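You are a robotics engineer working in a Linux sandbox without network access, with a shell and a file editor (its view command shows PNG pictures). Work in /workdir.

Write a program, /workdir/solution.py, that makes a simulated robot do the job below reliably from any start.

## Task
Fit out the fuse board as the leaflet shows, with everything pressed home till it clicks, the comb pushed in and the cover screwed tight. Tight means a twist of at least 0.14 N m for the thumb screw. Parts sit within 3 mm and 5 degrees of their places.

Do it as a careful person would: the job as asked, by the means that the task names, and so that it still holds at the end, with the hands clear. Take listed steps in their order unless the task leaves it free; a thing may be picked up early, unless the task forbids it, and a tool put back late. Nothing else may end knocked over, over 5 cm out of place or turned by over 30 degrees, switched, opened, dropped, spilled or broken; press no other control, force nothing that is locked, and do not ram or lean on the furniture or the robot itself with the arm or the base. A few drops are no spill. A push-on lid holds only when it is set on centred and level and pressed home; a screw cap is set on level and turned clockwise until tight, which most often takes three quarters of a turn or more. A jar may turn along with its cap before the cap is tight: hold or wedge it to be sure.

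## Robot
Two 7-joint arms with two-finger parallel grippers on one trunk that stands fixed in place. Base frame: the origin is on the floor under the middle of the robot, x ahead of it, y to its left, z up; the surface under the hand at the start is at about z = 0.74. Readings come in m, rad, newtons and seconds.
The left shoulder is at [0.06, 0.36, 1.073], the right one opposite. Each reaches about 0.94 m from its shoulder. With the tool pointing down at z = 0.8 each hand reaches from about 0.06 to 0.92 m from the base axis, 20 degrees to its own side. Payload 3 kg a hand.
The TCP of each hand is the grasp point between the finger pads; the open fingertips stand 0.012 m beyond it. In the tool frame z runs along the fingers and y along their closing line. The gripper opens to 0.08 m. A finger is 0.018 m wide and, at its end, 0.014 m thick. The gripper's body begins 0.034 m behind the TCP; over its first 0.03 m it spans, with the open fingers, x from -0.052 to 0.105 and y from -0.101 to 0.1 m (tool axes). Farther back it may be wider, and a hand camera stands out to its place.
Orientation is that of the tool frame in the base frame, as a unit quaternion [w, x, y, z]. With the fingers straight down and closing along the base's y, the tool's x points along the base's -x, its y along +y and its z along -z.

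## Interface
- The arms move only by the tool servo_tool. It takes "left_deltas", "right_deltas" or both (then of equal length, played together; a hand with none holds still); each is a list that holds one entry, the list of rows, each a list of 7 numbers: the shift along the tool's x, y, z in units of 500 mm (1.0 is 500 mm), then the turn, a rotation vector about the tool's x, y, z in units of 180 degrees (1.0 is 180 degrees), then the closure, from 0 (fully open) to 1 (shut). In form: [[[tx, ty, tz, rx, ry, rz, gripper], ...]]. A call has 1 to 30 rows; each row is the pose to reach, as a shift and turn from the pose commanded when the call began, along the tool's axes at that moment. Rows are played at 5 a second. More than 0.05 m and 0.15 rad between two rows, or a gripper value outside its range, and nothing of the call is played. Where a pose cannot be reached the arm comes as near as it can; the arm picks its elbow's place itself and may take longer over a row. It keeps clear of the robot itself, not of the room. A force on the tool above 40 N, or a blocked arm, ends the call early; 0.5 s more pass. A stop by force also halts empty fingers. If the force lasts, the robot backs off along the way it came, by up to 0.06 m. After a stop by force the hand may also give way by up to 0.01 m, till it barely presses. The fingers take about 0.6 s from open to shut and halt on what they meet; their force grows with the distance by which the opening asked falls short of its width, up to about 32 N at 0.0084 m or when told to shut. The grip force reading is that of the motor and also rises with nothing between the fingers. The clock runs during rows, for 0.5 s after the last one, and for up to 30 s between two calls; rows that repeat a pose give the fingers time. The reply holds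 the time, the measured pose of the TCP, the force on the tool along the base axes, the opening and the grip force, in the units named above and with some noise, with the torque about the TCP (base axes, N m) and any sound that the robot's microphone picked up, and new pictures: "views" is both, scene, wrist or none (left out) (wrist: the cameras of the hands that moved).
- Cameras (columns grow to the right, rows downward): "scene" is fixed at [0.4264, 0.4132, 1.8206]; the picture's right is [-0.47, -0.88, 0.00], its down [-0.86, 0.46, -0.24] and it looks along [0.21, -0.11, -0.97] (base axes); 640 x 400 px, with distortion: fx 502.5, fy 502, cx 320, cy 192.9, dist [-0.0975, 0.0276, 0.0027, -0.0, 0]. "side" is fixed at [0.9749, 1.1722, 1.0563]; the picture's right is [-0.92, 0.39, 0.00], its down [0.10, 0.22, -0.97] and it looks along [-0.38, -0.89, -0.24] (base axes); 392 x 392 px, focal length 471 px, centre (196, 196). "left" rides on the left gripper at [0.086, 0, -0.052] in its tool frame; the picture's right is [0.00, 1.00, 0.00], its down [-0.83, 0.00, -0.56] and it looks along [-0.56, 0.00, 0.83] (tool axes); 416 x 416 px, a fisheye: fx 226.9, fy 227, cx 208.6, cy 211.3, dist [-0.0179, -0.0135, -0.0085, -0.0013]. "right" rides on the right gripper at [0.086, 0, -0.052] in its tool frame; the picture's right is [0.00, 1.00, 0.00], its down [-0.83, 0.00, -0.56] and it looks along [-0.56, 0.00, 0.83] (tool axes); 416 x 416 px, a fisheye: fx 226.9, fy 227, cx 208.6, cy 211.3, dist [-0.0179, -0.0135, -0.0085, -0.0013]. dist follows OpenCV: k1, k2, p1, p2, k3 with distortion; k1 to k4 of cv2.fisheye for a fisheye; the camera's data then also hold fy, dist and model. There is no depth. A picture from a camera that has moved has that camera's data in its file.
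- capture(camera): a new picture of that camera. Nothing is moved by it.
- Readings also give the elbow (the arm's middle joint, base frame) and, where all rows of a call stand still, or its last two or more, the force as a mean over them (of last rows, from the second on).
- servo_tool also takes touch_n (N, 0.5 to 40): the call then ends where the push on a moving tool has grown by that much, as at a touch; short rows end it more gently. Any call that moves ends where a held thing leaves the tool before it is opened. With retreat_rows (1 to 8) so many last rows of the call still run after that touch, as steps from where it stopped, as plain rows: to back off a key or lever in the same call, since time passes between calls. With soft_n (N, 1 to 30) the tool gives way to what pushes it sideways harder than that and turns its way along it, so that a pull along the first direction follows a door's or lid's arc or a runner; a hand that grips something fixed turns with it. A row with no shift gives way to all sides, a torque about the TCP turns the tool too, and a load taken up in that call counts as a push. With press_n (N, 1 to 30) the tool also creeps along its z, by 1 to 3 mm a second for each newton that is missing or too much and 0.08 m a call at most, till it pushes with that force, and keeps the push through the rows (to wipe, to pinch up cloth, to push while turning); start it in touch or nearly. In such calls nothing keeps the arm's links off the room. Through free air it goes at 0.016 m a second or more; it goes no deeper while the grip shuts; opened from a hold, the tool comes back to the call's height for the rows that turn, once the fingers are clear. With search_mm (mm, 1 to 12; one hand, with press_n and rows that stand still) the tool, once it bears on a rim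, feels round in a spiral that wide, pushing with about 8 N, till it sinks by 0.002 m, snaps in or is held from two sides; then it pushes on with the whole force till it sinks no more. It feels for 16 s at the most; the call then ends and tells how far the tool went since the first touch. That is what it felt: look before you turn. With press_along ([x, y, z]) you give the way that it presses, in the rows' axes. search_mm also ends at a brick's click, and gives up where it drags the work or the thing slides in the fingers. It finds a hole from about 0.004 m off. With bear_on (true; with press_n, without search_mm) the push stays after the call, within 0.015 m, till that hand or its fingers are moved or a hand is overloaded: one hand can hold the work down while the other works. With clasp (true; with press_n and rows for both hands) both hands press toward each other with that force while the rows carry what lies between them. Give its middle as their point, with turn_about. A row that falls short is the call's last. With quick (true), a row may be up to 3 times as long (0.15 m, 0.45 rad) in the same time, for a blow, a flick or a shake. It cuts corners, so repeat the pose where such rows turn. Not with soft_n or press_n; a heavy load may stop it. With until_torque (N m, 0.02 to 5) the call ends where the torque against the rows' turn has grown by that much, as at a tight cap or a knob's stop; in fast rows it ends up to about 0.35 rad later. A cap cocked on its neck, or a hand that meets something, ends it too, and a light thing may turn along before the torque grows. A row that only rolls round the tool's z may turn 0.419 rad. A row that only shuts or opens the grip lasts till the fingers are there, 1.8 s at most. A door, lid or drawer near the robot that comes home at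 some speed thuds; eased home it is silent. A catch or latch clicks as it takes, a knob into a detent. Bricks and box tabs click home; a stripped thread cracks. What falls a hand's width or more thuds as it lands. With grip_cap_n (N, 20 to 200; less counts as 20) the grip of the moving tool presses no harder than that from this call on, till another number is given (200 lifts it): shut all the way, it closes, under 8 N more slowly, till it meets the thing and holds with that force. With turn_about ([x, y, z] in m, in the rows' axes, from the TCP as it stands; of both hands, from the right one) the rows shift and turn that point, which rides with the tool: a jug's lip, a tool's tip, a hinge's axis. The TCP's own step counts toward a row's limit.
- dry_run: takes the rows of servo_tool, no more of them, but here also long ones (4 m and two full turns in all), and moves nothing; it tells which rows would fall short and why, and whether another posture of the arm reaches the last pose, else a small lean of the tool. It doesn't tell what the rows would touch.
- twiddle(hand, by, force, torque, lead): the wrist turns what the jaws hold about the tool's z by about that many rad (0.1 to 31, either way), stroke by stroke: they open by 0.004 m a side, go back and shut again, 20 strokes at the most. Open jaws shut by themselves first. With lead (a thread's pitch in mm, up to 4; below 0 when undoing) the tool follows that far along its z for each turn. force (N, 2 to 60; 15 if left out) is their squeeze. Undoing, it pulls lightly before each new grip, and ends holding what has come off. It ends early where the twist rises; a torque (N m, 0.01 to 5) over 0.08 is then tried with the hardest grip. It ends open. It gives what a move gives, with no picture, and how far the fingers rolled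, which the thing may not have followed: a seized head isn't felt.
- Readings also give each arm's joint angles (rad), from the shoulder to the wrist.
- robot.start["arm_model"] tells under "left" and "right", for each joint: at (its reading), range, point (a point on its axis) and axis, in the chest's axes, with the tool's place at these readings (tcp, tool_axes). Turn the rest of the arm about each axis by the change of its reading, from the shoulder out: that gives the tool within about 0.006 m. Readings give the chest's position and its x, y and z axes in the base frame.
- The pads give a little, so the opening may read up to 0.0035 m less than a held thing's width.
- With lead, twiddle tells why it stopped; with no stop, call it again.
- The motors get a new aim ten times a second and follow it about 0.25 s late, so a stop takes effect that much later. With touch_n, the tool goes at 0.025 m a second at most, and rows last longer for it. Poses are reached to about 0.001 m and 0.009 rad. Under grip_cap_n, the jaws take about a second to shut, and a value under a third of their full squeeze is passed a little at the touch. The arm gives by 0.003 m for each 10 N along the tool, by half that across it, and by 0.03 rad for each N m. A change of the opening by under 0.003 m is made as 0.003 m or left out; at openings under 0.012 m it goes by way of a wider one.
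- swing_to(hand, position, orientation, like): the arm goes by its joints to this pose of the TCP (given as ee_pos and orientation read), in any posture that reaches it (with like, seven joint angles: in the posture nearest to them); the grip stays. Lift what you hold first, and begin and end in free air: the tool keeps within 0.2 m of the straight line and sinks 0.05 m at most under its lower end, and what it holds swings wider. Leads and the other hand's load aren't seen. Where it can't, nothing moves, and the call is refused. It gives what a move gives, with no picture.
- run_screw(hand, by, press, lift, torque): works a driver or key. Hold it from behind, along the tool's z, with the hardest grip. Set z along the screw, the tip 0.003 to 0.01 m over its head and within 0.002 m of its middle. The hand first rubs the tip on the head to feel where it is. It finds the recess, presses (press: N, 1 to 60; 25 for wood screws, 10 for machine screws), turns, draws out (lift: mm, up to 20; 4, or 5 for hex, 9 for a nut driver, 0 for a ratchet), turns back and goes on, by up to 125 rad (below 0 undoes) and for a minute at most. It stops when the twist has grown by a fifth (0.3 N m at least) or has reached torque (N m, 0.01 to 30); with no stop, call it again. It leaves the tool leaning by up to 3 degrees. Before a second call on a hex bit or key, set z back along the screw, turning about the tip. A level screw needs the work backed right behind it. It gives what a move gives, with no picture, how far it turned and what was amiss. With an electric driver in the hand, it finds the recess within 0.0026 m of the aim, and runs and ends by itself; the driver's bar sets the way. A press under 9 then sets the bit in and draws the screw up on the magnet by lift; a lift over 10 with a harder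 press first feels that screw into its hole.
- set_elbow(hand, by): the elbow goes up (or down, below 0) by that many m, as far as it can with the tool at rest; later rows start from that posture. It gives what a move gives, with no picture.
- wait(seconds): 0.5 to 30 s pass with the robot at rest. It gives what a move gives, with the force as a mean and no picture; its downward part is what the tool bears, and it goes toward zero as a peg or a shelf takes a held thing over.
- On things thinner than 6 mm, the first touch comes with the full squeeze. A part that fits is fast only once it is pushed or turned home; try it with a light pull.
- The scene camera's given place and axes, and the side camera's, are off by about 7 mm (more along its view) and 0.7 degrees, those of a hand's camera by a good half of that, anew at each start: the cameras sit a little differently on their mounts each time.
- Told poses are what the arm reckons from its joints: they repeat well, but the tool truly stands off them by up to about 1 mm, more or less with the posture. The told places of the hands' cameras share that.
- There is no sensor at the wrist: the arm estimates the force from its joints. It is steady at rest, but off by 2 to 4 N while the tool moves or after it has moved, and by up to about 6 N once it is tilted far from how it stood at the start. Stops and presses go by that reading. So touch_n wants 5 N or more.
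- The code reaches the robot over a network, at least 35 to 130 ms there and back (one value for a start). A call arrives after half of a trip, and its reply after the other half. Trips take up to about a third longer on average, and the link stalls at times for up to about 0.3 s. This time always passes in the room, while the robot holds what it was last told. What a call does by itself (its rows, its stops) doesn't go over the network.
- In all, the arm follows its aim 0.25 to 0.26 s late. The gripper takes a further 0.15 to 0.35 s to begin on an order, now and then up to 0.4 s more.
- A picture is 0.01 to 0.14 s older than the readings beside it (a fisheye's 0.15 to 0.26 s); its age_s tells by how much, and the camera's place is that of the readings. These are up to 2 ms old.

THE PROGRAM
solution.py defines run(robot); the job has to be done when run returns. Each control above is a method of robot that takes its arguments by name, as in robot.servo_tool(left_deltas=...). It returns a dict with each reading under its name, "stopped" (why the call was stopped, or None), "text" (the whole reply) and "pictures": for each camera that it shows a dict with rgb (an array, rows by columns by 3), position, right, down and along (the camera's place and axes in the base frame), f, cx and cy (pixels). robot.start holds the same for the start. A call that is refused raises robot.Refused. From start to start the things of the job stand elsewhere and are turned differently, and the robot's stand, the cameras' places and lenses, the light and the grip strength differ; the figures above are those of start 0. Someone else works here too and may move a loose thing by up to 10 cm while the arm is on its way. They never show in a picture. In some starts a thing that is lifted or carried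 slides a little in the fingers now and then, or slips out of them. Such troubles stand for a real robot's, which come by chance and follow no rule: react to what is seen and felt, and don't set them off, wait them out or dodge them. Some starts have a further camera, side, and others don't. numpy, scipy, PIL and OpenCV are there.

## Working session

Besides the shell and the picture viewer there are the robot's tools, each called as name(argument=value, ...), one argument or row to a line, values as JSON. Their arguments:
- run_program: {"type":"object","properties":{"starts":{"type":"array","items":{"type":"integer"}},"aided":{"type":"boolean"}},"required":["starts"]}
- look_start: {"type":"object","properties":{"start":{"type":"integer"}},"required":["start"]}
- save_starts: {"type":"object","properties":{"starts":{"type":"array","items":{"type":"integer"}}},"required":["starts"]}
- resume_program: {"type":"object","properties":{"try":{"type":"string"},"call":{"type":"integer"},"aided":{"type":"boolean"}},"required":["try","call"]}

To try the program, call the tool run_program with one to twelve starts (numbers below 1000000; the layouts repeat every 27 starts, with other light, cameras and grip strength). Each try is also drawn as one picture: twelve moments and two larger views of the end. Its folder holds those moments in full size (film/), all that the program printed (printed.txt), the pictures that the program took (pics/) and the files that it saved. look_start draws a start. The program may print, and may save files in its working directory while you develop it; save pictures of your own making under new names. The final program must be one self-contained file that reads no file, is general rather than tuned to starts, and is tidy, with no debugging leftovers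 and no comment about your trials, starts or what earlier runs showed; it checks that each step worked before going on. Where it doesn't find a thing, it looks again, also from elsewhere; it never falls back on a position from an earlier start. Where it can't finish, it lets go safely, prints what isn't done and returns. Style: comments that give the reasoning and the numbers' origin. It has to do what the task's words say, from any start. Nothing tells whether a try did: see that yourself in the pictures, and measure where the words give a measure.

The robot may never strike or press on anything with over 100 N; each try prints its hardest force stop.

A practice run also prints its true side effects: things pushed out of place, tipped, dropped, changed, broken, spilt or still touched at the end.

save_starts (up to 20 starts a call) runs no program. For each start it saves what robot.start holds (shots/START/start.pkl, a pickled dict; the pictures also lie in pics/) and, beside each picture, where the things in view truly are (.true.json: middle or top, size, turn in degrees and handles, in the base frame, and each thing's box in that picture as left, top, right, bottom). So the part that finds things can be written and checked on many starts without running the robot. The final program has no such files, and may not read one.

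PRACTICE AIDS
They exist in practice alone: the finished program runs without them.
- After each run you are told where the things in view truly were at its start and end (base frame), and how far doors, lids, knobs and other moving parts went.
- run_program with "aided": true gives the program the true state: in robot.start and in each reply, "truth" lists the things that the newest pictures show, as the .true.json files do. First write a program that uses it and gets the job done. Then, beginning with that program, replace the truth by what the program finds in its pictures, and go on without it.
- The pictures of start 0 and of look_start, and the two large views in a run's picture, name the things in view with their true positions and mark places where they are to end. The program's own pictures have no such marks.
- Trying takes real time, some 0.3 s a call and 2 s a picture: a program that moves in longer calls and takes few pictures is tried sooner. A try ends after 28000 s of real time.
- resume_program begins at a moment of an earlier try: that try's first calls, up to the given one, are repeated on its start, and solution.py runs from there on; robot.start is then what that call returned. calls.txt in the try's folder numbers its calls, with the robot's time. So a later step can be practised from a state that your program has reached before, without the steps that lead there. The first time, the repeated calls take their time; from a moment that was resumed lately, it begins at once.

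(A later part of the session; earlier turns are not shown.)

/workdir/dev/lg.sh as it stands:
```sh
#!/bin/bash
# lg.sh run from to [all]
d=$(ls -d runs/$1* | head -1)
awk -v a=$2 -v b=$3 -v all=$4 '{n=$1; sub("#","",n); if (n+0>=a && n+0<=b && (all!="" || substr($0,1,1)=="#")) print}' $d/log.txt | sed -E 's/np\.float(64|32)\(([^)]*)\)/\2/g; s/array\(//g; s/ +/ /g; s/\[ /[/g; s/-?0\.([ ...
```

View /tmp/v.png

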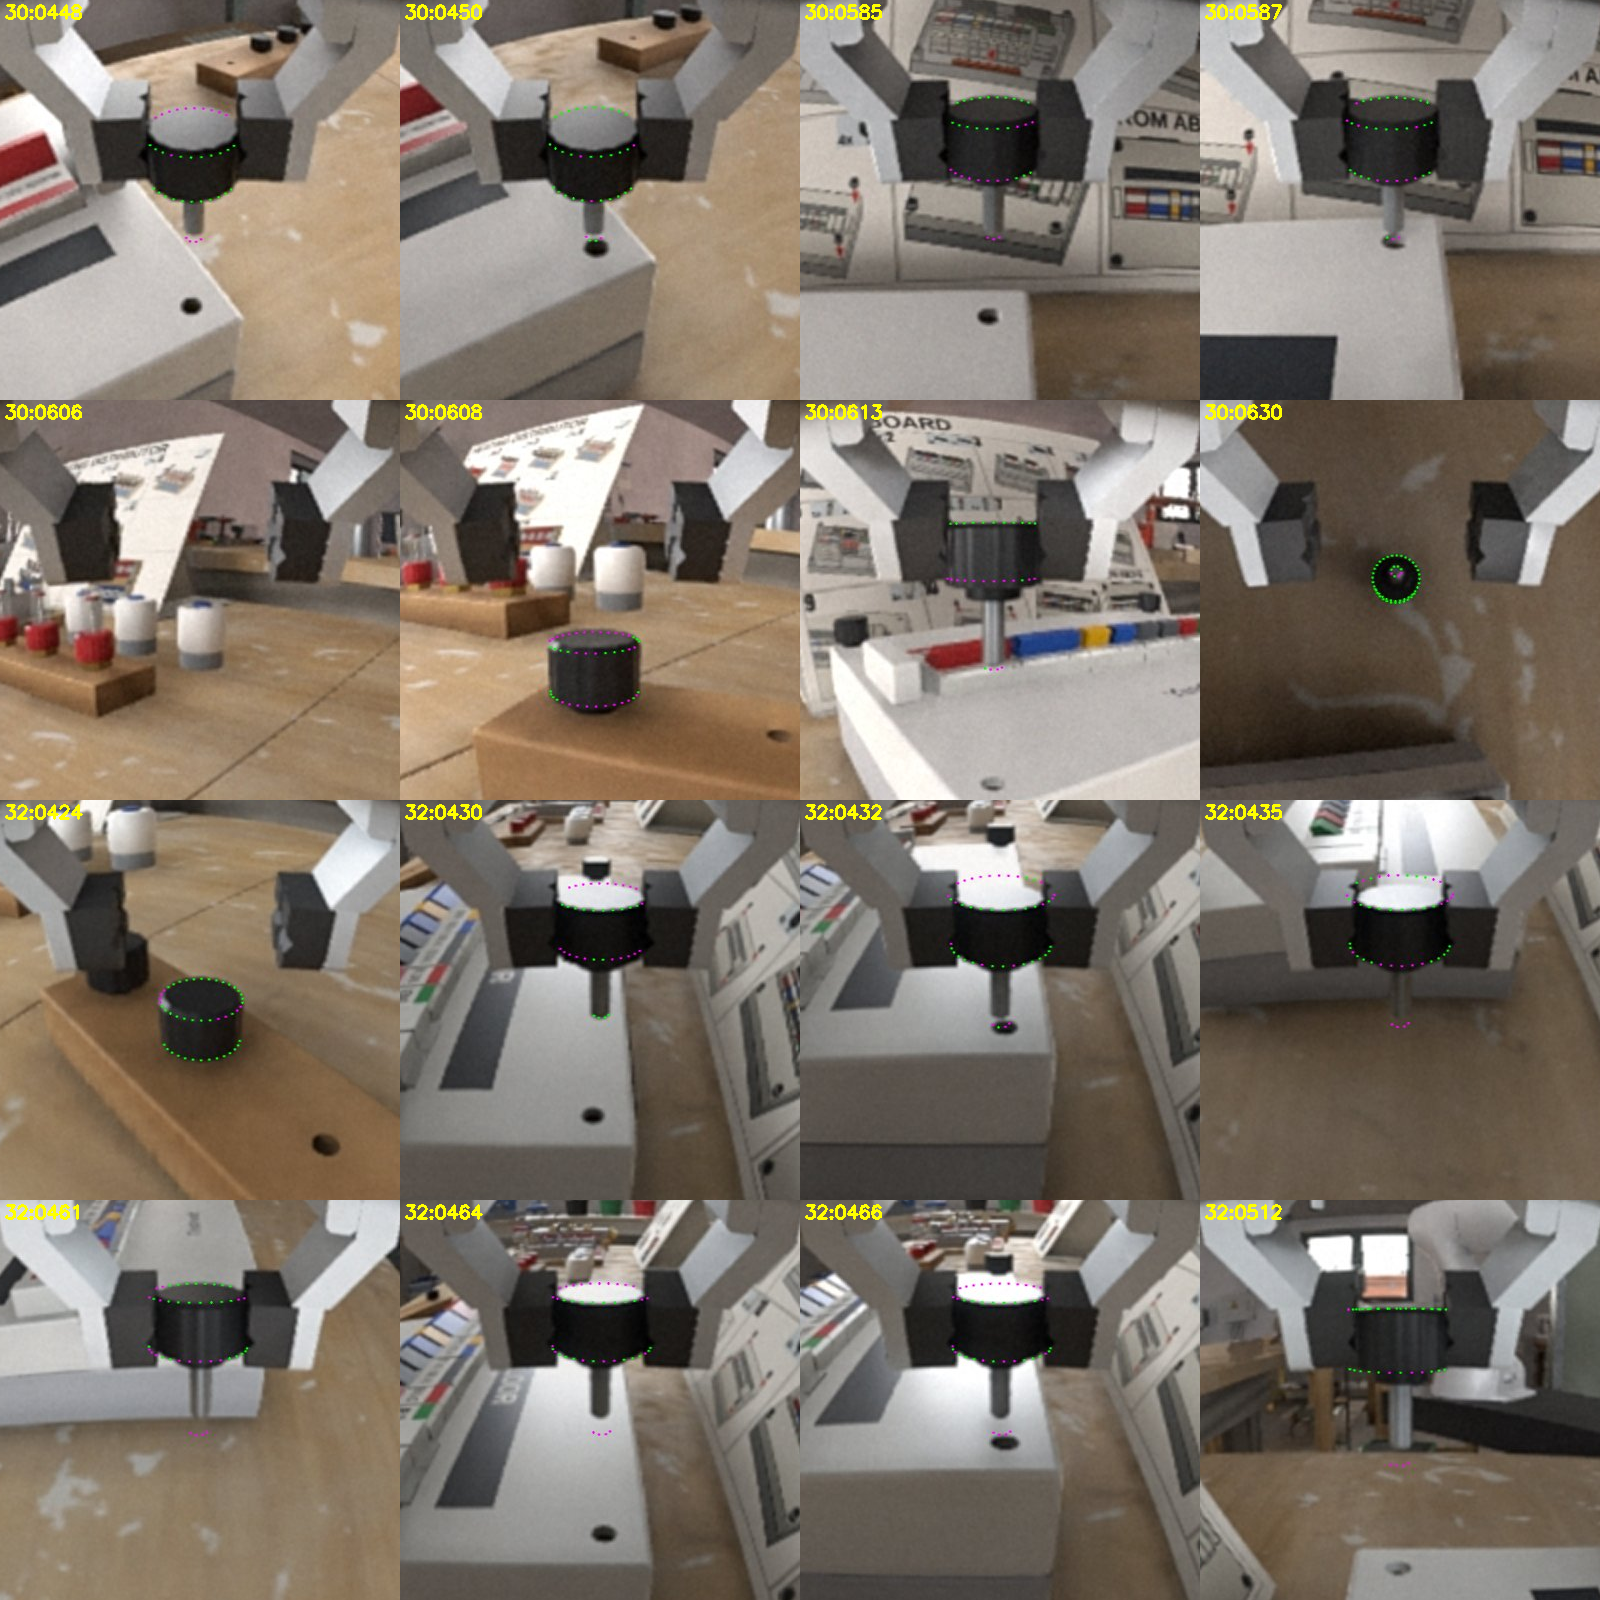

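```bash
cd /workdir; sed -n 120,218p src/20_shapes.py; cat src/50_search.py
```

```text
        step = np.clip(self.radius / 25, 1 * MM, 4 * MM)
        for axis, side in itertools.product(range(3), (-1, 1)):
            ranges = [np.arange(a + step / 2, b, step) for a, b in zip(self.low, self.high)]
            ranges[axis] = self.middle[axis:axis + 1]
            facing = side * np.eye(3)[axis]
            eye = self.middle + 5 * facing
            rays = unit(np.stack(np.meshgrid(*ranges), -1).reshape(-1, 3) - eye)
            depth, paint = self.cast(eye, rays)
            hit = paint != NOTHING
            found.append((eye + rays[hit] * depth[hit, None], paint[hit], np.tile(facing, (hit.sum(), 1))))
        order = np.random.default_rng(0).permutation(sum(len(f[0]) for f in found))
        return [np.concatenate(column)[order] for column in zip(*found)]

    def distances(self, points):
        """A lower bound of each point's distance from each solid; below zero inside it."""
        points = np.ascontiguousarray(points.T, np.float32)
        result = np.empty((len(self.solids), points.shape[1]), np.float32)
        for members, normals, offsets in self.groups:
            result[members] = (normals @ points - offsets[..., None]).max(1)
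        return result

    def paint_at(self, points):
        """The paint at each point (in the shape's frame), NOTHING in the air."""
        inside = self.distances(points)[::-1] <= 0
        return np.where(inside.any(0), self.paints[::-1][inside.argmax(0)], NOTHING)

    def cast(self, origin, rays):
        """Depth and paint of the first solid that each ray meets (in the shape's frame)."""
        rays = np.ascontiguousarray(rays.T, np.float32)
        nearness, paints = np.zeros(rays.shape[1], np.float32), np.full(rays.shape[1], NOTHING)
        for normals, offsets, _, _, paint in self.solids:
            # In terms of 1 / depth, a ray is inside a solid from the last face that looks at
            # the origin to the first one that does not.
            room = offsets - normals @ origin + 1e-9
            slopes = np.float32(normals / room[:, None]) @ rays
            enter, leave = slopes[room < 0].min(0, initial=1e4), slopes[room > 0].max(0, initial=0)
            wins = np.flatnonzero(enter > np.maximum(leave, nearness))
            nearness[wins], paints[wins] = enter[wins], paint
        return np.where(nearness > 0, 1 / (nearness + 1e-9), np.inf), paints


def cast(things, origin, rays):
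    """Depth, paint and index of the nearest of several (shape, pose) along each ray."""
    depth = np.full(len(rays), np.inf)
    paint = np.full(len(rays), NOTHING)
    owner = np.full(len(rays), -1)
    for i, (shape, T) in enumerate(things):
        to_middle = apply(T, shape.middle) - origin
        tangent = to_middle @ to_middle - shape.radius ** 2
        near = np.flatnonzero(rays @ to_middle > (np.sqrt(tangent) if tangent > 0 else -np.inf))
        if len(near):
            d, p = shape.cast(apply(inverse(T), origin), rays[near] @ T[:3, :3])
            wins = d < depth[near]
            near = near[wins]
            depth[near], paint[near], owner[near] = d[wins], p[wins], i
    return depth, paint, owner


class Relief:
    """The heights of several (shape, pose) over the bench, each grown sideways by a gap.

    The hand comes down and goes up along the vertical, so this map tells where it has room.
    """

    STEP = 0.5 * MM
    LOW, SIZE = np.array([-0.2, -0.7]), 4000  # two metres square, well past the arm's reach

    def __init__(self, things, gap):
        self.heights = np.zeros((self.SIZE, self.SIZE), np.float32)
        slabs = [slab for shape, T in things for solid in shape.solids for slab in self.slabs(solid, T)]
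        for top, points in sorted(slabs, key=lambda slab: slab[0]):
            outline = cv2.convexHull(np.rint((points[:, :2] - self.LOW) / self.STEP).astype(np.int32))
            cv2.fillConvexPoly(self.heights, outline, top - BENCH)
            cv2.polylines(self.heights, [outline], True, top - BENCH, round(2 * gap / self.STEP))

    @staticmethod
    def slabs(solid, T):
        """(height, corners) of a solid: in one piece if its top is level, else in steps of 2 mm."""
        a, b = apply(T, solid[2]), apply(T, solid[3])
        if (solid[0] @ T[2, :3]).max() > 0.999:
            yield a[:, 2].max(), a
            return
        for level in np.arange(a[:, 2].min(), a[:, 2].max(), 2 * MM):
            share = np.clip((level - a[:, 2:]) / (b[:, 2:] - a[:, 2:] + 1e-12), 0, 1)
            points = np.r_[a, a + share * (b - a)]
            yield min(level + 2 * MM, a[:, 2].max()), points[points[:, 2] > level - 1e-6]

    def cells(self, offsets):
        return np.rint(offsets[:, :2] / self.STEP).astype(np.int32) @ (1, self.SIZE)

    def at(self, places):
        return self.heights.take(self.cells(places[:, :2] - self.LOW), mode="clip")

    def headroom(self, shape, axes, places):
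        """For a shape with these axes at each of the places: how far it is above the relief."""
        points, _, facing = shape.skin
        points = np.r_[points[facing @ axes[2] < -0.1], shape.points, shape.corners] @ axes.T
        below = self.heights.take(self.cells(places[:, :2] - self.LOW)[:, None] + self.cells(points), mode="clip")
        return (np.float32(points[:, 2]) - below).min(1) + places[:, 2] - BENCH


# --------------------------------------------------------------------------------------
# Finding things. A pose is good when it explains pixels that the known things do not.
# --------------------------------------------------------------------------------------

EDGE = len(PAINTS)  # an edge in the picture is treated like one more paint
FACES = [spin(), spin(x=np.pi), spin(x=np.pi / 2), spin(x=-np.pi / 2), spin(y=np.pi / 2), spin(y=-np.pi / 2)]


def slants(count):
    """Turns that bring evenly spread sides of a thing to the top (a Fibonacci spiral)."""
    return [spin(y=np.arccos(1 - 2 * (k + 0.5) / count)) @ spin(z=2.39996 * k) for k in range(count)]


def look_alikes(shape):
    """The quarter and half turns about its bulk after which a shape fills about the same room."""
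    size, middle = shape.high - shape.low, shift(*shape.skin[0].mean(0))
    turns = [face @ spin(z=k * np.pi / 2) for face in FACES for k in range(4)]
    return [middle @ turn @ inverse(middle) for turn in turns
            if np.linalg.norm(abs(turn[:3, :3]) @ size - size) < 0.3 * np.linalg.norm(size)]


def balance(camera, views):
    """Sets the camera's gains so that the bench's wood, the warmest third of the room, looks usual."""
    rgb = np.concatenate([v.smooth[v.sight()[::2, ::2].ravel() > 1][::3] for v in views])
    colour = tint(rgb)
    lit = colour[:, 2] > np.percentile(colour[:, 2], 25)
    warm = lit & (colour[:, 0] > np.percentile(colour[lit, 0], 65))
    for _ in range(4):
        warm = (abs(colour - np.median(colour[warm], 0)) < (0.08, 0.04, 0.5)).all(1)
    # From high up the hand shades the bench less, and the wood looks a tenth brighter.
    camera.gain = 1.1 * RGB[PAINT["wood"]] / np.median(rgb[warm], 0)


class Layer:
    """One view on the coarse grid, with what the known things should look like in it."""

    def __init__(self, view):
        self.view, self.pose = view, view.pose
        self.eye = self.pose[:3, 3]
        self.rays = view.camera.grid_rays @ self.pose[:3, :3].T
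        self.match = view.match()
        self.edges, self.fresh = view.edginess(), np.ones(len(self.rays))
        self.sight = view.sight()[::2, ::2].ravel()
        self.depth = (self.eye[2] - BENCH + 4 * MM) / np.maximum(-self.rays[:, 2], 1e-3)
        self.explained = self.match[PAINT["wood"]].copy()

    def explain(self, shape, T):
        depth, paint, _ = cast([(shape, T)], self.eye, self.rays)
        near = np.flatnonzero(depth < self.depth)
        printed = np.isin(paint[near], PRINTED)
        self.depth[near], self.explained[near] = depth[near], np.maximum(self.match[paint[near], near], printed)
        # The thing's own edges and print are no sign of another thing.
        index, distance = self.lookup(apply(T, shape.points))
        known = np.zeros((self.view.camera.coarse,) * 2, np.uint8)
        known.flat[np.r_[near[printed], index[distance < self.depth[index] + 6 * MM]]] = 1
        self.fresh[cv2.dilate(known, np.ones((3, 3))).ravel() > 0] = 0.2

    def lookup(self, points):
        """The coarse pixel of each point, and its distance: endless where it is out of sight."""
        camera = self.view.camera
        local = apply(inverse(self.pose).astype(np.float32), points)
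        pixels = np.clip(camera.pixels(local) / 2 + 0.5, 0, camera.coarse - 1).astype(np.int32)
        index = pixels[..., 1] * camera.coarse + pixels[..., 0]
        distance = np.sqrt(np.einsum("...k,...k", local, local))
        return index, np.where(distance < self.sight[index], distance, np.inf)

    def news(self, paint):
        """How much better this paint explains each pixel than the known things do."""
        return self.edges * self.fresh if paint == EDGE else self.match[paint] - 0.7 * self.explained


class Bench:
    """A map of the bench top around the box: where the pictures show wood at its height."""

    STEP, SIZE = 10 * MM, 120

    def __init__(self, search, box):
        size = self.SIZE, self.SIZE
        self.low = box[:2, 3] - self.STEP * self.SIZE / 2
        cells = np.indices(size).reshape(2, -1).T * self.STEP + self.low
        self.points = np.c_[cells, np.full(len(cells), BENCH)]
        wood, bright_wood, seen = np.zeros((3, len(cells)))
        for layer in search.layers:
            index, distance = layer.lookup(self.points)
            shows = distance < np.minimum(layer.depth[index], 0.8)
            # Parts of the floor have the wood's hue, but only half its brightness.
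            bright = (tint(layer.view.smooth[index] * layer.view.camera.gain)[:, 2] - 4.2) / 0.3
            wood += shows * layer.match[PAINT["wood"], index]
            bright_wood += shows * layer.match[PAINT["wood"], index] * bright.clip(0, 1)
            seen += shows
        wood, bright_wood, seen = (a.reshape(size) for a in (wood, bright_wood, seen))
        slopes = np.stack(np.gradient(bright_wood / (seen + 1e-9)), -1) * ndimage.binary_erosion(seen)[..., None]

        def edge(bearing):
            """The line across this bearing where the wood ends most clearly: for how many cells, and how far off."""
            outward = spin(z=bearing * DEG)[:2, 0]
            lines = np.rint((cells - box[:2, 3]) @ outward / self.STEP).astype(int).clip(0)
            drops = np.convolve(np.bincount(lines, -slopes.reshape(-1, 2) @ outward), (0.5, 1, 0.5), "same")
            drops[:15] = 0  # nearer than the box's corners
            return (drops.max(), drops.argmax() * self.STEP) if drops.max() > 15 else (0, 1)

        # The top is a rectangle; a side that shows no edge runs on out of reach.
        edges = np.array([edge(bearing) for bearing in range(360)]).reshape(4, 90, 2)
        yaw = edges[..., 0].sum(0).argmax()
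        ahead, behind = edges[:, yaw, 1].reshape(2, 2)
        self.frame = shift(*box[:3, 3]) @ spin(z=yaw * DEG) @ shift(*(ahead - behind) / 2)
        self.halves = (ahead + behind) / 2
        # What the known things hide is bare once they are gone. Closing takes out splashes of paint.
        bare = ndimage.binary_closing(wood >= 0.55 * seen, iterations=2)
        self.room = np.minimum(ndimage.distance_transform_edt(bare).ravel() * self.STEP, self.margin(self.points))

    def margin(self, points):
        """How far inside the bench's edge each point is."""
        offsets = (points[..., :2] - self.frame[:2, 3]) @ self.frame[:2, :2]
        return (self.halves - abs(offsets)).min(-1)


class Search:
    """Looks for things in a set of pictures, given the (shape, pose) of those already known."""

    def __init__(self, views, known=()):
        self.layers = [Layer(view) for view in views]
        self.known = []
        for shape, T in known:
            self.explain(shape, T)

    def explain(self, shape, T):
        self.known.append((shape, T))
        for layer in self.layers:
            layer.explain(shape, T)

    def nearest(self, shape, T, count=5):
        """The layers that show most of this shape from closest by."""
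        points = apply(T, shape.skin[0][:30])
        nearness = np.array([np.mean(1 / layer.lookup(points)[1]) for layer in self.layers])
        return [self.layers[i] for i in np.argsort(-nearness)[:count] if nearness[i] > 0.7]

    def shows(self, shape, T):
        """Whether at least two of the pictures have a good part of this shape in plain view."""
        points = apply(T, shape.skin[0][:100])
        lookups = [(layer, *layer.lookup(points)) for layer in self.layers]
        return sum(np.mean(distance < np.minimum(layer.depth[index], 0.45)) > 0.6
                   for layer, index, distance in lookups) > 1

    def set_region(self, middle, reach, height, step, floor=BENCH):
        """Lays a grid of voxels over a level square, and notes where each one shows."""
        self.low, self.step = np.array([*(middle[:2] - reach), floor]), step
        self.counts = np.ceil(np.array([2 * reach, 2 * reach, height]) / step).astype(int)
        voxels = np.indices(self.counts[::-1], np.float32).reshape(3, -1)[::-1].T * np.float32(step) + np.float32(self.low)
        self.shown = []
        for layer in self.layers:
            # Slice by slice, and in short numbers, to spare the memory.
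            index, distance = map(np.concatenate, zip(*map(layer.lookup, np.split(voxels, self.counts[2]))))
            seen = distance < 0.65
            self.shown.append((seen, index[seen].astype(np.uint16), distance[seen].astype(np.float16)))

    def volumes(self, paints):
        """Per paint, the news at each voxel: the mean over the views, near ones counting more."""
        sums = np.zeros((len(paints), self.counts.prod()), np.float32)
        total = np.full(self.counts.prod(), 0.5, np.float32)
        for layer, (seen, index, distance) in zip(self.layers, self.shown):
            seen, index, distance = np.flatnonzero(seen), index.astype(int), distance.astype(np.float32)
            weight = (distance < np.float32(layer.depth + self.step)[index]) / distance
            total[seen] += weight
            for row, paint in zip(sums, paints):
                row[seen] += weight * layer.news(paint)[index]
        return dict(zip(paints, (sums / total).reshape(-1, *self.counts[::-1])))

    def template(self, shape, slant):
        """(paint, weight of each point, points about the shape's middle) for a slanted shape."""
        points, paints, facing = shape.skin
        shows = facing @ slant[2, :3] > -0.5
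        shares = np.bincount(paints[shows]) / shows.sum()
        weights = np.sqrt(shares) * (shares > 0.01)
        groups = [(p, weights[p] / weights.sum(), points[shows & (paints == p)][:int(15 + 50 * shares[p])])
                  for p in np.flatnonzero(weights)]
        # Without air around it, a shape would fit anywhere inside a larger thing of its colour.
        around = shape.points + 2.5 * self.step * unit((shape.points - shape.middle))
        around = around[shape.distances(around).min(0) > self.step]
        groups += [(shares.argmax(), -0.6, around[::len(around) // 50 + 1]),
                   (EDGE, 0.4, shape.points[::len(shape.points) // 50 + 1])]
        return [(p, w / len(points), (points - shape.middle) @ slant[:3, :3].T) for p, w, points in groups]

    def guesses(self, shape, slants, levels, allowed, count, crowd):
        """The best few poses by the voxels' news, for all turns about the vertical."""
        step, found = self.step, []
        templates = [self.template(shape, slant) for slant in slants]
        volumes = self.volumes(sorted({group[0] for template in templates for group in template}))
        pad = int(np.linalg.norm(shape.high - shape.middle) / step) + 3
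        nx, ny, nz = self.counts
        tallest = max(np.ptp(shape.corners @ slant[2, :3]) for slant in slants)
        more = max(0, int(tallest / step) + 4 + levels - nz)
        padded = {p: np.pad(v, ((0, more), (pad, pad), (pad, pad))) for p, v in volumes.items()}
        xs, ys = np.meshgrid(*(self.low[k] + step * np.arange(self.counts[k]) for k in (0, 1)))
        forbidden = np.where(allowed(np.dstack([xs, ys, np.full_like(xs, BENCH)])), 0, -9).astype(np.float32)
        turns = 18 if len(slants) > 40 else int(np.clip(4 * shape.radius / step, 24, 72))
        for slant, template in zip(slants, templates):
            height = -((shape.corners - shape.middle) @ slant[2, :3]).min()
            for yaw in np.arange(turns) * 2 * np.pi / turns:
                turn = spin(z=yaw)
                score = np.tile(forbidden, (levels, 1, 1))
                for paint, weight, points in template:
                    cells = np.rint((apply(turn, points) + height * UP) / step).astype(int) + (pad, pad, 0)
                    score += weight * sum(padded[paint][z:z + levels, y:y + ny, x:x + nx]
                                          for x, y, z in np.maximum(cells, 0).tolist())
                for _ in range(4):
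                    z, y, x = np.unravel_index(score.argmax(), score.shape)
                    middle = self.low + step * np.array([x, y, z]) + height * UP
                    found.append((score[z, y, x], shift(*middle) @ turn @ slant @ shift(*-shape.middle)))
                    score[:, max(y - pad // 2, 0):y + pad // 2 + 1, max(x - pad // 2, 0):x + pad // 2 + 1] = -9
        # No single place may take up all the guesses, and nothing hangs in the air.
        chosen, middles = [], np.zeros((0, 3))
        below = Relief(self.known, step) if levels > 1 else None
        for score, T in sorted(found, key=lambda f: -f[0]):
            middle = apply(T, shape.middle)
            neighbours = (np.linalg.norm(middles - middle, axis=1) < shape.radius).sum()
            if (len(chosen) < count and score > -4 and neighbours < count / crowd
                    and (not below or below.headroom(shape, T[:3, :3], T[None, :3, 3])[0] < 2.5 * step)):
                chosen.append(T)
                middles = np.r_[middles, [middle]]
        return chosen

    def colour_gain(self, shape, T):
        """How much of its outline the shape explains anew, and whether its mark fits (0 to 1).

        Small coloured patches tell the parts apart, so they count for more than their area.
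        """
        gains, areas = np.zeros((2, len(PAINTS)))
        marked, marks, surroundings = 0.4 * 2, 2, [np.zeros(4)]
        main = np.bincount(shape.skin[1]).argmax()
        for layer in self.nearest(shape, T):
            depth, paint, _ = cast([(shape, T)], layer.eye, layer.rays)
            covered = np.flatnonzero(depth < layer.sight)
            shown = covered[depth[covered] < layer.depth[covered] + 2 * MM]
            match = layer.match[paint[shown], shown]
            weight = depth[shown]
            areas += np.bincount(paint[covered], depth[covered], len(PAINTS))
            gains += np.bincount(paint[shown], weight * (match - 0.7 * layer.explained[shown]), len(PAINTS))
            # A narrow strip of the mark's colour is blurred into its neighbours, and counts for little.
            inner = cv2.blur(np.float32(paint == shape.mark).reshape(layer.view.camera.coarse, -1), (3, 3)).ravel()[shown] ** 4
            marked, marks = marked + inner @ match, marks + inner.sum()
            outline = (depth < layer.sight).reshape(layer.view.camera.coarse, -1).astype(np.uint8)
            ring = (cv2.dilate(outline, np.ones((7, 7))) > cv2.dilate(outline, np.ones((3, 3)))).ravel()
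            ring = np.flatnonzero(ring & (layer.sight > 1))
            surroundings.append(np.maximum(layer.match[main, ring] - layer.explained[ring], 0))
        weights = np.sqrt(areas) + 1e-9
        gain = (gains / weights).sum() / weights.sum() - 0.7 * np.concatenate(surroundings).mean()
        return gain, min(1, marked / marks / 0.4)

    def edge_marks(self, shape, T):
        """For each visible edge point: how well a picture shows it, and whether that is news (both 0 to 1)."""
        marks = [np.zeros((2, 0))]
        for layer in self.nearest(shape, T):
            edges = Edges(layer.view, shape, T, self.known)
            if len(edges.points):
                offset, weight, _ = edges.measure(T, 2)
                marks.append([weight * np.exp(-offset ** 2), layer.fresh[layer.lookup(apply(T, edges.points))[0]]])
        return np.concatenate(marks, 1)

    def edge_support(self, shape, T):
        """The share of the shape's visible edges that the pictures show within a pixel."""
        shown = self.edge_marks(shape, T)[0]
        return shown.sum() / (len(shown) + 5)

    def gap(self, shape, T):
        """How far the shape hangs above the bench and the known things; below zero, how deep it is in them."""
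        points = apply(T, shape.points)
        gaps = [points[:, 2].min() - BENCH]
        for other, X in self.known:
            gaps += [other.distances(apply(inverse(X), points)).min(), shape.distances(apply(inverse(T) @ X, other.skin[0])).min()]
        return min(gaps)

    def refine(self, shape, T, slack, reaches=(6, 4, 3, 2, 1.5)):
        views = [layer.view for layer in self.nearest(shape, T)]
        return fit(shape, T, views, self.known, slack, reaches=reaches)

    def polish(self, shape, T, axes, frame=None):
        """Shifts and turns the shape in ever smaller steps for as long as its colours fit better.

        The axes (0 to 2 shift, 3 to 5 turn) are those of `frame`, as in `fit`.
        """
        best = np.prod(self.colour_gain(shape, T))
        for size in shape.radius * np.array([0.16, 0.08, 0.04, 0.02]):
            for axis, sign in itertools.product(axes * 2, (-1, 1)):
                change = np.eye(6)[axis] * sign * size
                for _ in range(4):
                    pivot = shift(*apply(T, shape.middle)) if frame is None else frame
                    moved = pivot @ pose(change[:3], change[3:] / shape.radius) @ inverse(pivot) @ T
                    gain = np.prod(self.colour_gain(shape, moved))
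                    if gain <= best:
                        break
                    best, T = gain, moved
        return T

    def merit(self, shape, T):
        gain, marked = self.colour_gain(shape, T)
        return (gain + self.edge_support(shape, T)) * marked

    def evidence(self, shape, poses):
        """For comparing poses by their edges. As a share, the support would favour a pose that hides
        its edges. Here each point counts by how far it beats chance, 0.3."""
        marks = [self.edge_marks(shape, T) for T in poses]
        return np.array([(shown - 0.3) @ fresh for shown, fresh in marks]) / (max(m.shape[1] for m in marks) + 5)

    def worths(self, shape, poses):
        """The merits of poses that are to be compared."""
        gains, marked = np.transpose([self.colour_gain(shape, T) for T in poses])
        return (gains + 0.3 + self.evidence(shape, poses)) * marked

    def relocate(self, shape, T):
        """The merit and the pose of a shape that is expected within a few millimetres of T."""
        near = self.refine(shape, T, LYING)
        if self.edge_support(shape, near) < 0.5:
            far = self.refine(shape, T, LYING, (16, 12, 9, 6, 4, 3, 2, 1.5))
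            near = max(near, far, key=lambda X: self.edge_support(shape, X))
        return self.merit(shape, near), near

    def find(self, shape, slants, allowed, levels=1, count=4):
        """The merit and the pose of the best place for this shape, of so many guesses that are fitted.

        With one level it lies on the region's floor; with more, it may be up to that many voxels above.
        """
        guesses = self.guesses(shape, slants, levels, allowed, 40 * min(levels, 3), 4 if levels == 1 else 2)
        guesses.sort(key=lambda T: -np.prod(self.colour_gain(shape, T)))
        slack, axes = (LYING, [0, 1, 5]) if levels == 1 else (LOOSE, [0, 1, 2, 3, 4, 5])

        def fitted(poses):
            return [T for T in (self.refine(shape, T, slack) for T in poses) if allowed(apply(T, shape.middle))]

        found = [pose()] + fitted(guesses[:count])
        if max(self.merit(shape, T) for T in found) < 1:
            # In doubt, the first guesses get a better fit, and the best one of each other place its chance.
            middles = np.array([apply(T, shape.middle) for T in guesses])
            elsewhere = [T for k, T in enumerate(guesses)
                         if k >= count and np.linalg.norm(middles[:k] - middles[k], axis=1).min() > shape.radius]
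            found += fitted([self.polish(shape, T, axes) for T in guesses[:2]] + elsewhere[:4])
        T = found[self.worths(shape, found).argmax()]
        return self.merit(shape, T), T
```

```bash
cd /workdir; cat dev/ev.sh; W=170 bash dev/ev.sh 030_start30 606 760 | grep -v newest | head -70
```

```text
#!/bin/bash
# ev.sh run from to : events only
W=400 dev/lg.sh $1 $2 $3 | grep -v -E "newest|twist|lent m|touch tool|confirm|measure|review |STATE|found [a-z]+ |^#[0-9]+ hold |HOME|gripped|pressed clicked=True|lowered proud=-?[01]\." | python3 -c "
import sys,re
for l in sys.stdin:
    l=l.strip()
    if ' seek ' in l:
        f=re.findall(r'\((-?[\d.]+), \[([^\]]*)\]',l); b=max(f,key=lambda x:float(x[0])) if f else ('','')
        l=l.split('found=')[0]+' '.join(x[0] for x in f)+' ['+b[1]+']'
    l=re.sub(r'(\d)\.\d\b(?=[ ,\]])',r'\1',l) if 'seek' not in l else re.sub(r'(\d\d)\.\d\b',r'\1',l)
    l=re.sub(r'(\d)\. ',r'\1 ',l).replace(' ,',',').replace(', ',' ').replace('blanking ','').replace('breaker','brk').replace('hold=','').replace(' None)',')')
    print(l[:${W:-120}])
"
#613 !! thumb screw 4 does not lie in the fingers as it should
#617 set down thumb screw 4 at=[462 143 740 28 36 159]
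#627 seek thumb screw 4 1.24 [495 174 771 -89 -156 -0.0]
#627 plan thumb screw 4 (16 [0 0 13 58 15 -140 ]) 34 0)
#632 !! thumb screw 4 is not where it was
#639 seek thumb screw 4 1.16 [548 179 771 169 -60 0.0]
#639 plan thumb screw 4 (16 [0 0 13 58 15 -140 ]) 34 0)
#650 set down thumb screw 4 at=[477 118 771 68 -166 0]
#652 plan thumb screw 4 (17 [0 0 13 -58 15 140 ]) 34 0)
#662 set down thumb screw 4 at=[478 119 771 -69 166 0]
#664 plan thumb screw 4 (18 [0 0 13 -58 15 140 ]) 34 0)
#674 set down thumb screw 4 at=[478 119 770 -68 166 0]
#676 plan thumb screw 4 (19 [0 0 13 58 15 -140 ]) 34 0)
#686 set down thumb screw 4 at=[478 119 770 68 -166 -0]
#688 plan thumb screw 4 (20 [0 0 13 58 15 -140 ]) 34 0)
#698 set down thumb screw 4 at=[477 118 771 -68 166 0 ]
#700 plan thumb screw 4 (21 [0 0 13 -58 15 140 ]) 34 0)
#710 set down thumb screw 4 at=[478 118 771 -68 166 -0]
#712 plan thumb screw 4 (22 [0 0 13 58 15 -140 ]) 34 0)
#722 set down thumb screw 4 at=[477 117 771 -68 166 -0]
#724 plan thumb screw 4 (23 [0 0 13 -58 15 140 ]) 34 0)
#734 set down thumb screw 4 at=[478 119 771 -68 166 0]
#736 plan thumb screw 4 (24 [0 0 13 58 15 -140 ]) 34 0)
#746 set down thumb screw 4 at=[477 118 770 -68 166 -0]
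#748 plan thumb screw 4 (25 [0 0 13 58 15 -140 ]) 34 0)
#758 set down thumb screw 4 at=[477 119 771 68 -166 0]
#760 plan thumb screw 4 (26 [0 0 13 -58 15 140 ]) 34 0)
```

```bash
cd /workdir; W=170 bash dev/ev.sh 030_start32 420 640 | grep -v -e newest -e twist| head -90
```

```text
#420 plan thumb screw 3 (1 [0 0 29 151 87 -13]) 34 0)
#432 !! thumb screw 3 has slid in the fingers
#436 !! something is in the way of the thumb screw 3
#440 !! something is in the way of the thumb screw 3
#444 !! something is in the way of the thumb screw 3
#448 !! something is in the way of the thumb screw 3
#452 !! something is in the way of the thumb screw 3
#457 !! something is in the way of the thumb screw 3
#461 !! thumb screw 3 has slid in the fingers
#468 lowered proud=12.68 entry=[0 0 4 0 0 -60 ] at=[0 0 12 0 -0 -59]
#471 felt proud=12.76 at=[-1 0 12 0 0 -60]
#471 !! thumb screw 3 did not go in
#478 lowered proud=12.38 entry=[0 0 4 0 0 -60 ] at=[0 0 12 0 0 -60 ]
#481 felt proud=12.48 at=[1 1 12 0 0 -60]
#481 !! thumb screw 3 did not go in
#493 set down thumb screw 3 at=[806 452 744 12 -9 -13]
#502 seek thumb screw 3 1.3 [762 402 771 -67 166 0.0]
#502 plan thumb screw 3 (3 [0 0 32 138 79 -39]) 34 0)
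#512 !! thumb screw 3 has slid in the fingers
#518 lowered proud=11.63 entry=[0 0 4 0 0 120 ] at=[-0 -0 11 0 -0 120]
#521 felt proud=11.54 at=[1 1 11 0 -0 119]
#521 !! thumb screw 3 did not go in
#528 lowered proud=11.35 entry=[0 0 4 0 0 120 ] at=[-0 -0 11 0 0 120 ]
#531 felt proud=11.57 at=[-2 1 11 -0 -0 119]
#531 !! thumb screw 3 did not go in
#541 set down thumb screw 3 at=[518 64 745 25 33 161]
#551 seek thumb screw 3 1.15 [543 112 772 138 110 -3.2]
#551 plan thumb screw 3 (15 [-1 -1 13 -26 -7 -148 ]) 34 0)
#561 !! thumb screw 3 has slid in the fingers
#564 set down thumb screw 3 at=[759 475 777 -99 127 3]
#573 seek thumb screw 3 1.07 [764 483 772 70 -165 5.4]
#573 plan thumb screw 3 (14 [0 0 13 60 16 -139]) 34 0)
#584 set down thumb screw 3 at=[494 68 772 70 -165 -0]
#586 plan thumb screw 3 (15 [0 -2 13 -16 -16 -88]) 34 0)
#597 set down thumb screw 3 at=[763 479 772 166 -67 0]
#599 plan thumb screw 3 (15 [0 0 13 -58 15 140 ]) 34 0)
#609 set down thumb screw 3 at=[493 69 770 -70 165 0]
#611 plan thumb screw 3 (15 [0 -2 13 -15 -15 -89 ]) 34 0)
#622 set down thumb screw 3 at=[763 480 771 -166 67 0]
#624 plan thumb screw 3 (15 [0 0 13 58 15 -140 ]) 34 0)
#634 set down thumb screw 3 at=[493 68 771 70 -165 -0]
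#636 plan thumb screw 3 (15 [-1 1 13 26 -7 148 ]) 34 0)
```

```bash
cd /workdir; for s in 27 29; do echo == $s; grep -E "twidd" runs/030_start$s/log.txt | cut -c1-260 | head -24; done; grep -E "twidd" runs/030_start28/calls.txt | head -3
```

```text
== 27
   403 twidd l t757 by=25 torque=0.2 lead=0.7 p[806.4 272.8 825.3] f[-0.9 -0.1  0.4] o29.8 j[ 0.6 -0.6 -3.3] ['fingers rolled: 16.93', 'strokes: 6']
   404 twidd l t817 by=25 torque=0.2 lead=0.7 p[806.3 273.4 823.2] f[-0.3  1.2 -1.4] o30.0 j[ 0.6 -0.6 -3.3] ['fingers rolled: 15.708', 'strokes: 6']
   405 twidd l t860 by=25 torque=0.2 lead=0.7 p[806.5 273.1 822.5] f[-1.8  0.7 -1.5] o30.7 j[ 0.3 -0.3 -1.6] ['fingers rolled: 4.992', 'strokes: 5', 'stopped: the twist at the wrist rose to the torque asked for']
   406 twidd l t872 by=25 torque=0.2 lead=0.7 p[806.3 272.7 822.2] f[-3.4 -0.  -0.1] o30.7 j[ 0.3 -0.3 -1.6] ['fingers rolled: 0.035', 'strokes: 2', 'stopped: the twist at the wrist rose to the torque asked for']
   431 twidd l t977 by=25 torque=0.2 lead=0.7 p[517.4 257.2 825.9] f[-1.5 -0.6 -2.5] o31.0 j[ 0.8 -0.6 -3.6] ['fingers rolled: 17.453', 'strokes: 7']
   432 twidd l t1037 by=25 torque=0.2 lead=0.7 p[516.2 256.5 824.4] f[-0.1  2.  -0.5] o31.0 j[ 0.8 -0.7 -3.5] ['fingers rolled: 15.708', 'strokes: 6']
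   433 twidd l t1072 by=25 torque=0.2 lead=0.7 p[515.3 255.5 824. ] f[-0.7  0.8 -2.2] o31.0 j[ 0.4 -0.3 -1.6] ['fingers rolled: 4.8', 'strokes: 4', 'stopped: the twist at the wrist rose to the torque asked for']
   434 twidd l t1109 by=25 torque=0.2 lead=0.7 p[514.8 255.  824.6] f[-0.3  2.4 -0.3] o31.0 j[ 0.4 -0.3 -1.4] ['fingers rolled: 2.513', 'strokes: 5', 'stopped: the twist at the wrist rose to the torque asked for']
   435 twidd l t1181 by=25 torque=0.2 lead=0.7 p[514.3 256.5 828.6] f[-0.2  1.  -2.5] o30.6 j[ 1.1 -1.  -3.6] ['fingers rolled: 15.027', 'strokes: 8']
   436 twidd l t1231 by=25 torque=0.2 lead=0.7 p[514.1 255.2 830.8] f[-0.6 -0.1 -0.8] o30.3 j[ 0.7 -0.5 -1.9] ['fingers rolled: 7.348', 'strokes: 5', 'stopped: the twist at the wrist rose to the torque asked for']
   437 twidd l t1265 by=25 torque=0.2 lead=0.7 p[511.4 257.3 830.4] f[ 0.1  0.4 -0. ] o29.5 j[ 0.6 -0.4 -1.5] ['fingers rolled: 3.159', 'strokes: 4', 'stopped: the twist at the wrist rose to the torque asked for']
   438 twidd l t1297 by=25 torque=0.2 lead=0.7 p[511.4 257.9 831. ] f[-1.9 -0.2 -1.3] o30.4 j[ 0.5 -0.4 -1.2] ['fingers rolled: 2.356', 'strokes: 4', 'stopped: the twist at the wrist rose to the torque asked for']
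   486 twidd l t1424 by=25 torque=0.2 lead=0.7 p[552.8 290.4 824.4] f[-0.5  2.1 -1.5] o31.0 j[ 0.9 -0.8 -2.1] ['fingers rolled: 1.169', 'strokes: 2', 'stopped: the twist at the wrist rose to the torque asked for']
   487 twidd l t1464 by=25 torque=0.2 lead=0.7 p[551.1 288.7 825.4] f[ 0.9  0.1 -1.6] o30.7 j[ 0.6 -0.5 -1.1] ['fingers rolled: 4.974', 'strokes: 4', 'stopped: the twist at the wrist rose to the torque asked for']
   488 twidd l t1529 by=25 torque=0.2 lead=0.7 p[550.9 290.2 829.5] f[-0.8  1.  -0.1] o29.8 j[ 0.9 -0.8 -3.6] ['fingers rolled: 15.184', 'strokes: 7']
   489 twidd l t1595 by=25 torque=0.2 lead=0.7 p[550.5 289.7 830.6] f[ 0.   1.9 -0.3] o30.3 j[ 0.4 -0.3 -1.4] ['fingers rolled: 8.29', 'strokes: 7', 'stopped: the twist at the wrist rose to the torque asked for']
   490 twidd l t1654 by=25 torque=0.2 lead=0.7 p[549.8 290.6 833.4] f[-6.9 -0.1 12.9] o0.0 j[ 0.3 -0.2 -0.8] ['stopped: the force on the tool passed its limit at 40 N (the readings are from after the stop); the commanded ', 'fingers rolled: 7.278', 'strokes: 5
   491 twidd l t1656 by=25 torque=0.2 lead=0.7 p[550.  290.6 834.2] f[-1.  -0.2  0.4] o0.0 j[ 0.3 -0.2 -0.8] ['fingers rolled: 0.0', 'strokes: 0', 'stopped: the jaws are shut, and hold nothing']
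   492 twidd l t1658 by=25 torque=0.2 lead=0.7 p[550.  290.6 834.2] f[-1.1 -0.2  0.4] o0.0 j[ 0.3 -0.2 -0.8] ['fingers rolled: 0.0', 'strokes: 0', 'stopped: the jaws are shut, and hold nothing']
   493 twidd l t1660 by=25 torque=0.2 lead=0.7 p[550.  290.6 834.2] f[-1.  -0.2  0.4] o0.0 j[ 0.3 -0.2 -0.8] ['fingers rolled: 0.0', 'strokes: 0', 'stopped: the jaws are shut, and hold nothing']
   506 twidd l t1753 by=25 torque=0.2 lead=0.7 p[550.4 292.8 824.8] f[-0.3  2.3 -0.5] o29.8 j[ 0.6 -0.5 -2.2] ['fingers rolled: 5.969', 'strokes: 7']
   507 twidd l t1823 by=25 torque=0.2 lead=0.7 p[549.3 290.1 827.7] f[-1.   1.3  0.1] o30.6 j[ 0.7 -0.6 -2.9] ['fingers rolled: 9.861', 'strokes: 8']
   508 twidd l t1893 by=25 torque=0.2 lead=0.7 p[549.8 292.9 830.4] f[ 0.2  1.4 -1.3] o29.7 j[ 1.1 -1.  -3.6] ['fingers rolled: 13.282', 'strokes: 7']
   509 twidd l t1938 by=25 torque=0.2 lead=0.7 p[549.9 291.6 830.3] f[-1.2  0.3 -1.7] o30.3 j[ 0.6 -0.5 -1.3] ['fingers rolled: 4.555', 'strokes: 4', 'stopped: the twist at the wrist rose to the torque asked for']
== 29
   390 twidd l t760 by=25 torque=0.2 lead=0.7 p[824.2 254.1 825.7] f[0.7 0.  1. ] o31.0 j[ 0.5 -0.5 -3.3] ['fingers rolled: 16.755', 'strokes: 6']
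   391 twidd l t819 by=25 torque=0.2 lead=0.7 p[823.7 253.  826.5] f[ 1.4 -1.4  0.9] o30.8 j[ 0.5 -0.5 -3.3] ['fingers rolled: 15.708', 'strokes: 6']
   392 twidd l t862 by=25 torque=0.2 lead=0.7 p[823.8 252.3 827.2] f[-0.3  1.4  1.3] o30.2 j[ 0.2 -0.3 -1.6] ['fingers rolled: 5.445', 'strokes: 5', 'stopped: the twist at the wrist rose to the torque asked for']
   393 twidd l t896 by=25 torque=0.2 lead=0.7 p[823.3 252.6 827.6] f[ 1.1 -1.   1. ] o29.6 j[ 0.  -0.1 -0.5] ['fingers rolled: 2.897', 'strokes: 5', 'stopped: the twist at the wrist rose to the torque asked for']
   394 twidd l t977 by=25 torque=0.2 lead=0.7 p[823.3 252.1 830.2] f[ 0.5 -0.8  1.9] o29.6 j[ 0.3 -0.3 -1.7] ['fingers rolled: 14.521', 'strokes: 9']
   395 twidd l t1003 by=25 torque=0.2 lead=0.7 p[823.5 251.6 830. ] f[ 1.7 -0.2  2.2] o29.6 j[ 0.2 -0.2 -1.1] ['fingers rolled: 2.182', 'strokes: 4', 'stopped: the twist at the wrist rose to the torque asked for']
   396 twidd l t1066 by=25 torque=0.2 lead=0.7 p[821.3 255.2 831.2] f[ 1.  -1.8  1.6] o30.6 j[ 1.2 -1.2 -3.7] ['fingers rolled: 6.65', 'strokes: 9']
   397 twidd l t1122 by=25 torque=0.2 lead=0.7 p[822.6 255.2 830.5] f[ 0.5 -1.1  1.5] o30.0 j[ 1.1 -1.1 -1.7] ['fingers rolled: 0.838', 'strokes: 8', 'stopped: the twist at the wrist rose to the torque asked for']
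   410 twidd l t1168 by=25 torque=0.2 lead=0.7 p[820.1 253.8 823.7] f[ 1.  -0.4  1.5] o30.8 j[ 0.7 -0.7 -2.6] ['fingers rolled: 0.367', 'strokes: 2', 'stopped: the twist at the wrist rose to the torque asked for']
   411 twidd l t1181 by=25 torque=0.2 lead=0.7 p[820.5 254.3 823.7] f[ 1.9 -0.8  1.4] o30.0 j[ 0.7 -0.7 -3. ] ['fingers rolled: 0.367', 'strokes: 2', 'stopped: the twist at the wrist rose to the torque asked for']
   438 twidd l t1292 by=25 torque=0.2 lead=0.7 p[532.9 265.6 827.4] f[ 0.  -1.   2.7] o31.0 j[ 0.9 -0.7 -3.5] ['fingers rolled: 17.279', 'strokes: 7']
   439 twidd l t1351 by=25 torque=0.2 lead=0.7 p[531.3 265.3 828.1] f[ 2.2 -0.4  2.6] o30.8 j[ 0.8 -0.7 -3.5] ['fingers rolled: 15.708', 'strokes: 6']
   440 twidd l t1394 by=25 torque=0.2 lead=0.7 p[531.3 264.9 827.9] f[ 1.6 -0.7  2.3] o30.4 j[ 0.5 -0.4 -1.9] ['fingers rolled: 5.445', 'strokes: 5', 'stopped: the twist at the wrist rose to the torque asked for']
   441 twidd l t1427 by=25 torque=0.2 lead=0.7 p[531.3 265.2 828.3] f[ 0.7 -1.3  1.9] o30.4 j[ 0.3 -0.2 -0.9] ['fingers rolled: 1.99', 'strokes: 5', 'stopped: the twist at the wrist rose to the torque asked for']
   466 twidd l t1546 by=25 torque=0.2 lead=0.7 p[624.9 129.6 826.8] f[ 0.7 -0.7  2.1] o30.0 j[ 0.8 -0.8 -3.5] ['fingers rolled: 17.453', 'strokes: 7']
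   467 twidd l t1606 by=25 torque=0.2 lead=0.7 p[624.1 129.2 829. ] f[1.1 0.8 0.9] o30.8 j[ 0.8 -0.8 -3.5] ['fingers rolled: 15.708', 'strokes: 6']
   468 twidd l t1647 by=25 torque=0.2 lead=0.7 p[623.7 129.8 829.2] f[ 0.8 -0.4  2. ] o30.2 j[ 0.4 -0.4 -1.2] ['fingers rolled: 4.555', 'strokes: 5', 'stopped: the twist at the wrist rose to the torque asked for']
   469 twidd l t1729 by=25 torque=0.2 lead=0.7 p[623.4 129.7 829.2] f[0.9 0.5 2.5] o29.6 j[ 0.  -0.   0.6] ['fingers rolled: 10.28', 'strokes: 10', 'stopped: the twist at the wrist rose to the torque asked for']
   470 twidd l t1785 by=25 torque=0.2 lead=0.7 p[623.  130.4 829.7] f[ 1.  -0.9  1.8] o30.4 j[ 0.6 -0.6 -1.3] ['fingers rolled: 7.784', 'strokes: 7', 'stopped: the twist at the wrist rose to the torque asked for']
   471 twidd l t1828 by=25 torque=0.2 lead=0.7 p[622.5 130.5 830.5] f[ 1.3 -0.6  2.4] o30.4 j[ 0.8 -0.7 -2.5] ['fingers rolled: 4.835', 'strokes: 5', 'stopped: the twist at the wrist rose to the torque asked for']
   472 twidd l t1858 by=25 torque=0.2 lead=0.7 p[623.4 130.3 830.1] f[-0.1 -0.2  3.9] o30.4 j[ 0.3 -0.2 -0.2] ['fingers rolled: 1.379', 'strokes: 3', 'stopped: the twist at the wrist rose to the torque asked for']
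   496 twidd l t1961 by=25 torque=0.2 lead=0.7 p[729.9 398.5 827. ] f[ 1.4 -0.9  2.2] o31.0 j[ 0.7 -0.7 -3.5] ['fingers rolled: 16.93', 'strokes: 6']
   497 twidd l t2022 by=25 torque=0.2 lead=0.7 p[729.8 398.4 827.9] f[ 2.9 -0.6  3. ] o30.8 j[ 0.7 -0.6 -3.5] ['fingers rolled: 15.708', 'strokes: 6']
   498 twidd l t2065 by=25 torque=0.2 lead=0.7 p[729.4 398.2 828.1] f[ 1.7 -1.6  2.8] o30.4 j[ 0.4 -0.3 -1.9] ['fingers rolled: 5.271', 'strokes: 5', 'stopped: the twist at the wrist rose to the torque asked for']
402 804.9 s twiddle
403 864.8 s twiddle
404 908.4 s twiddle
```

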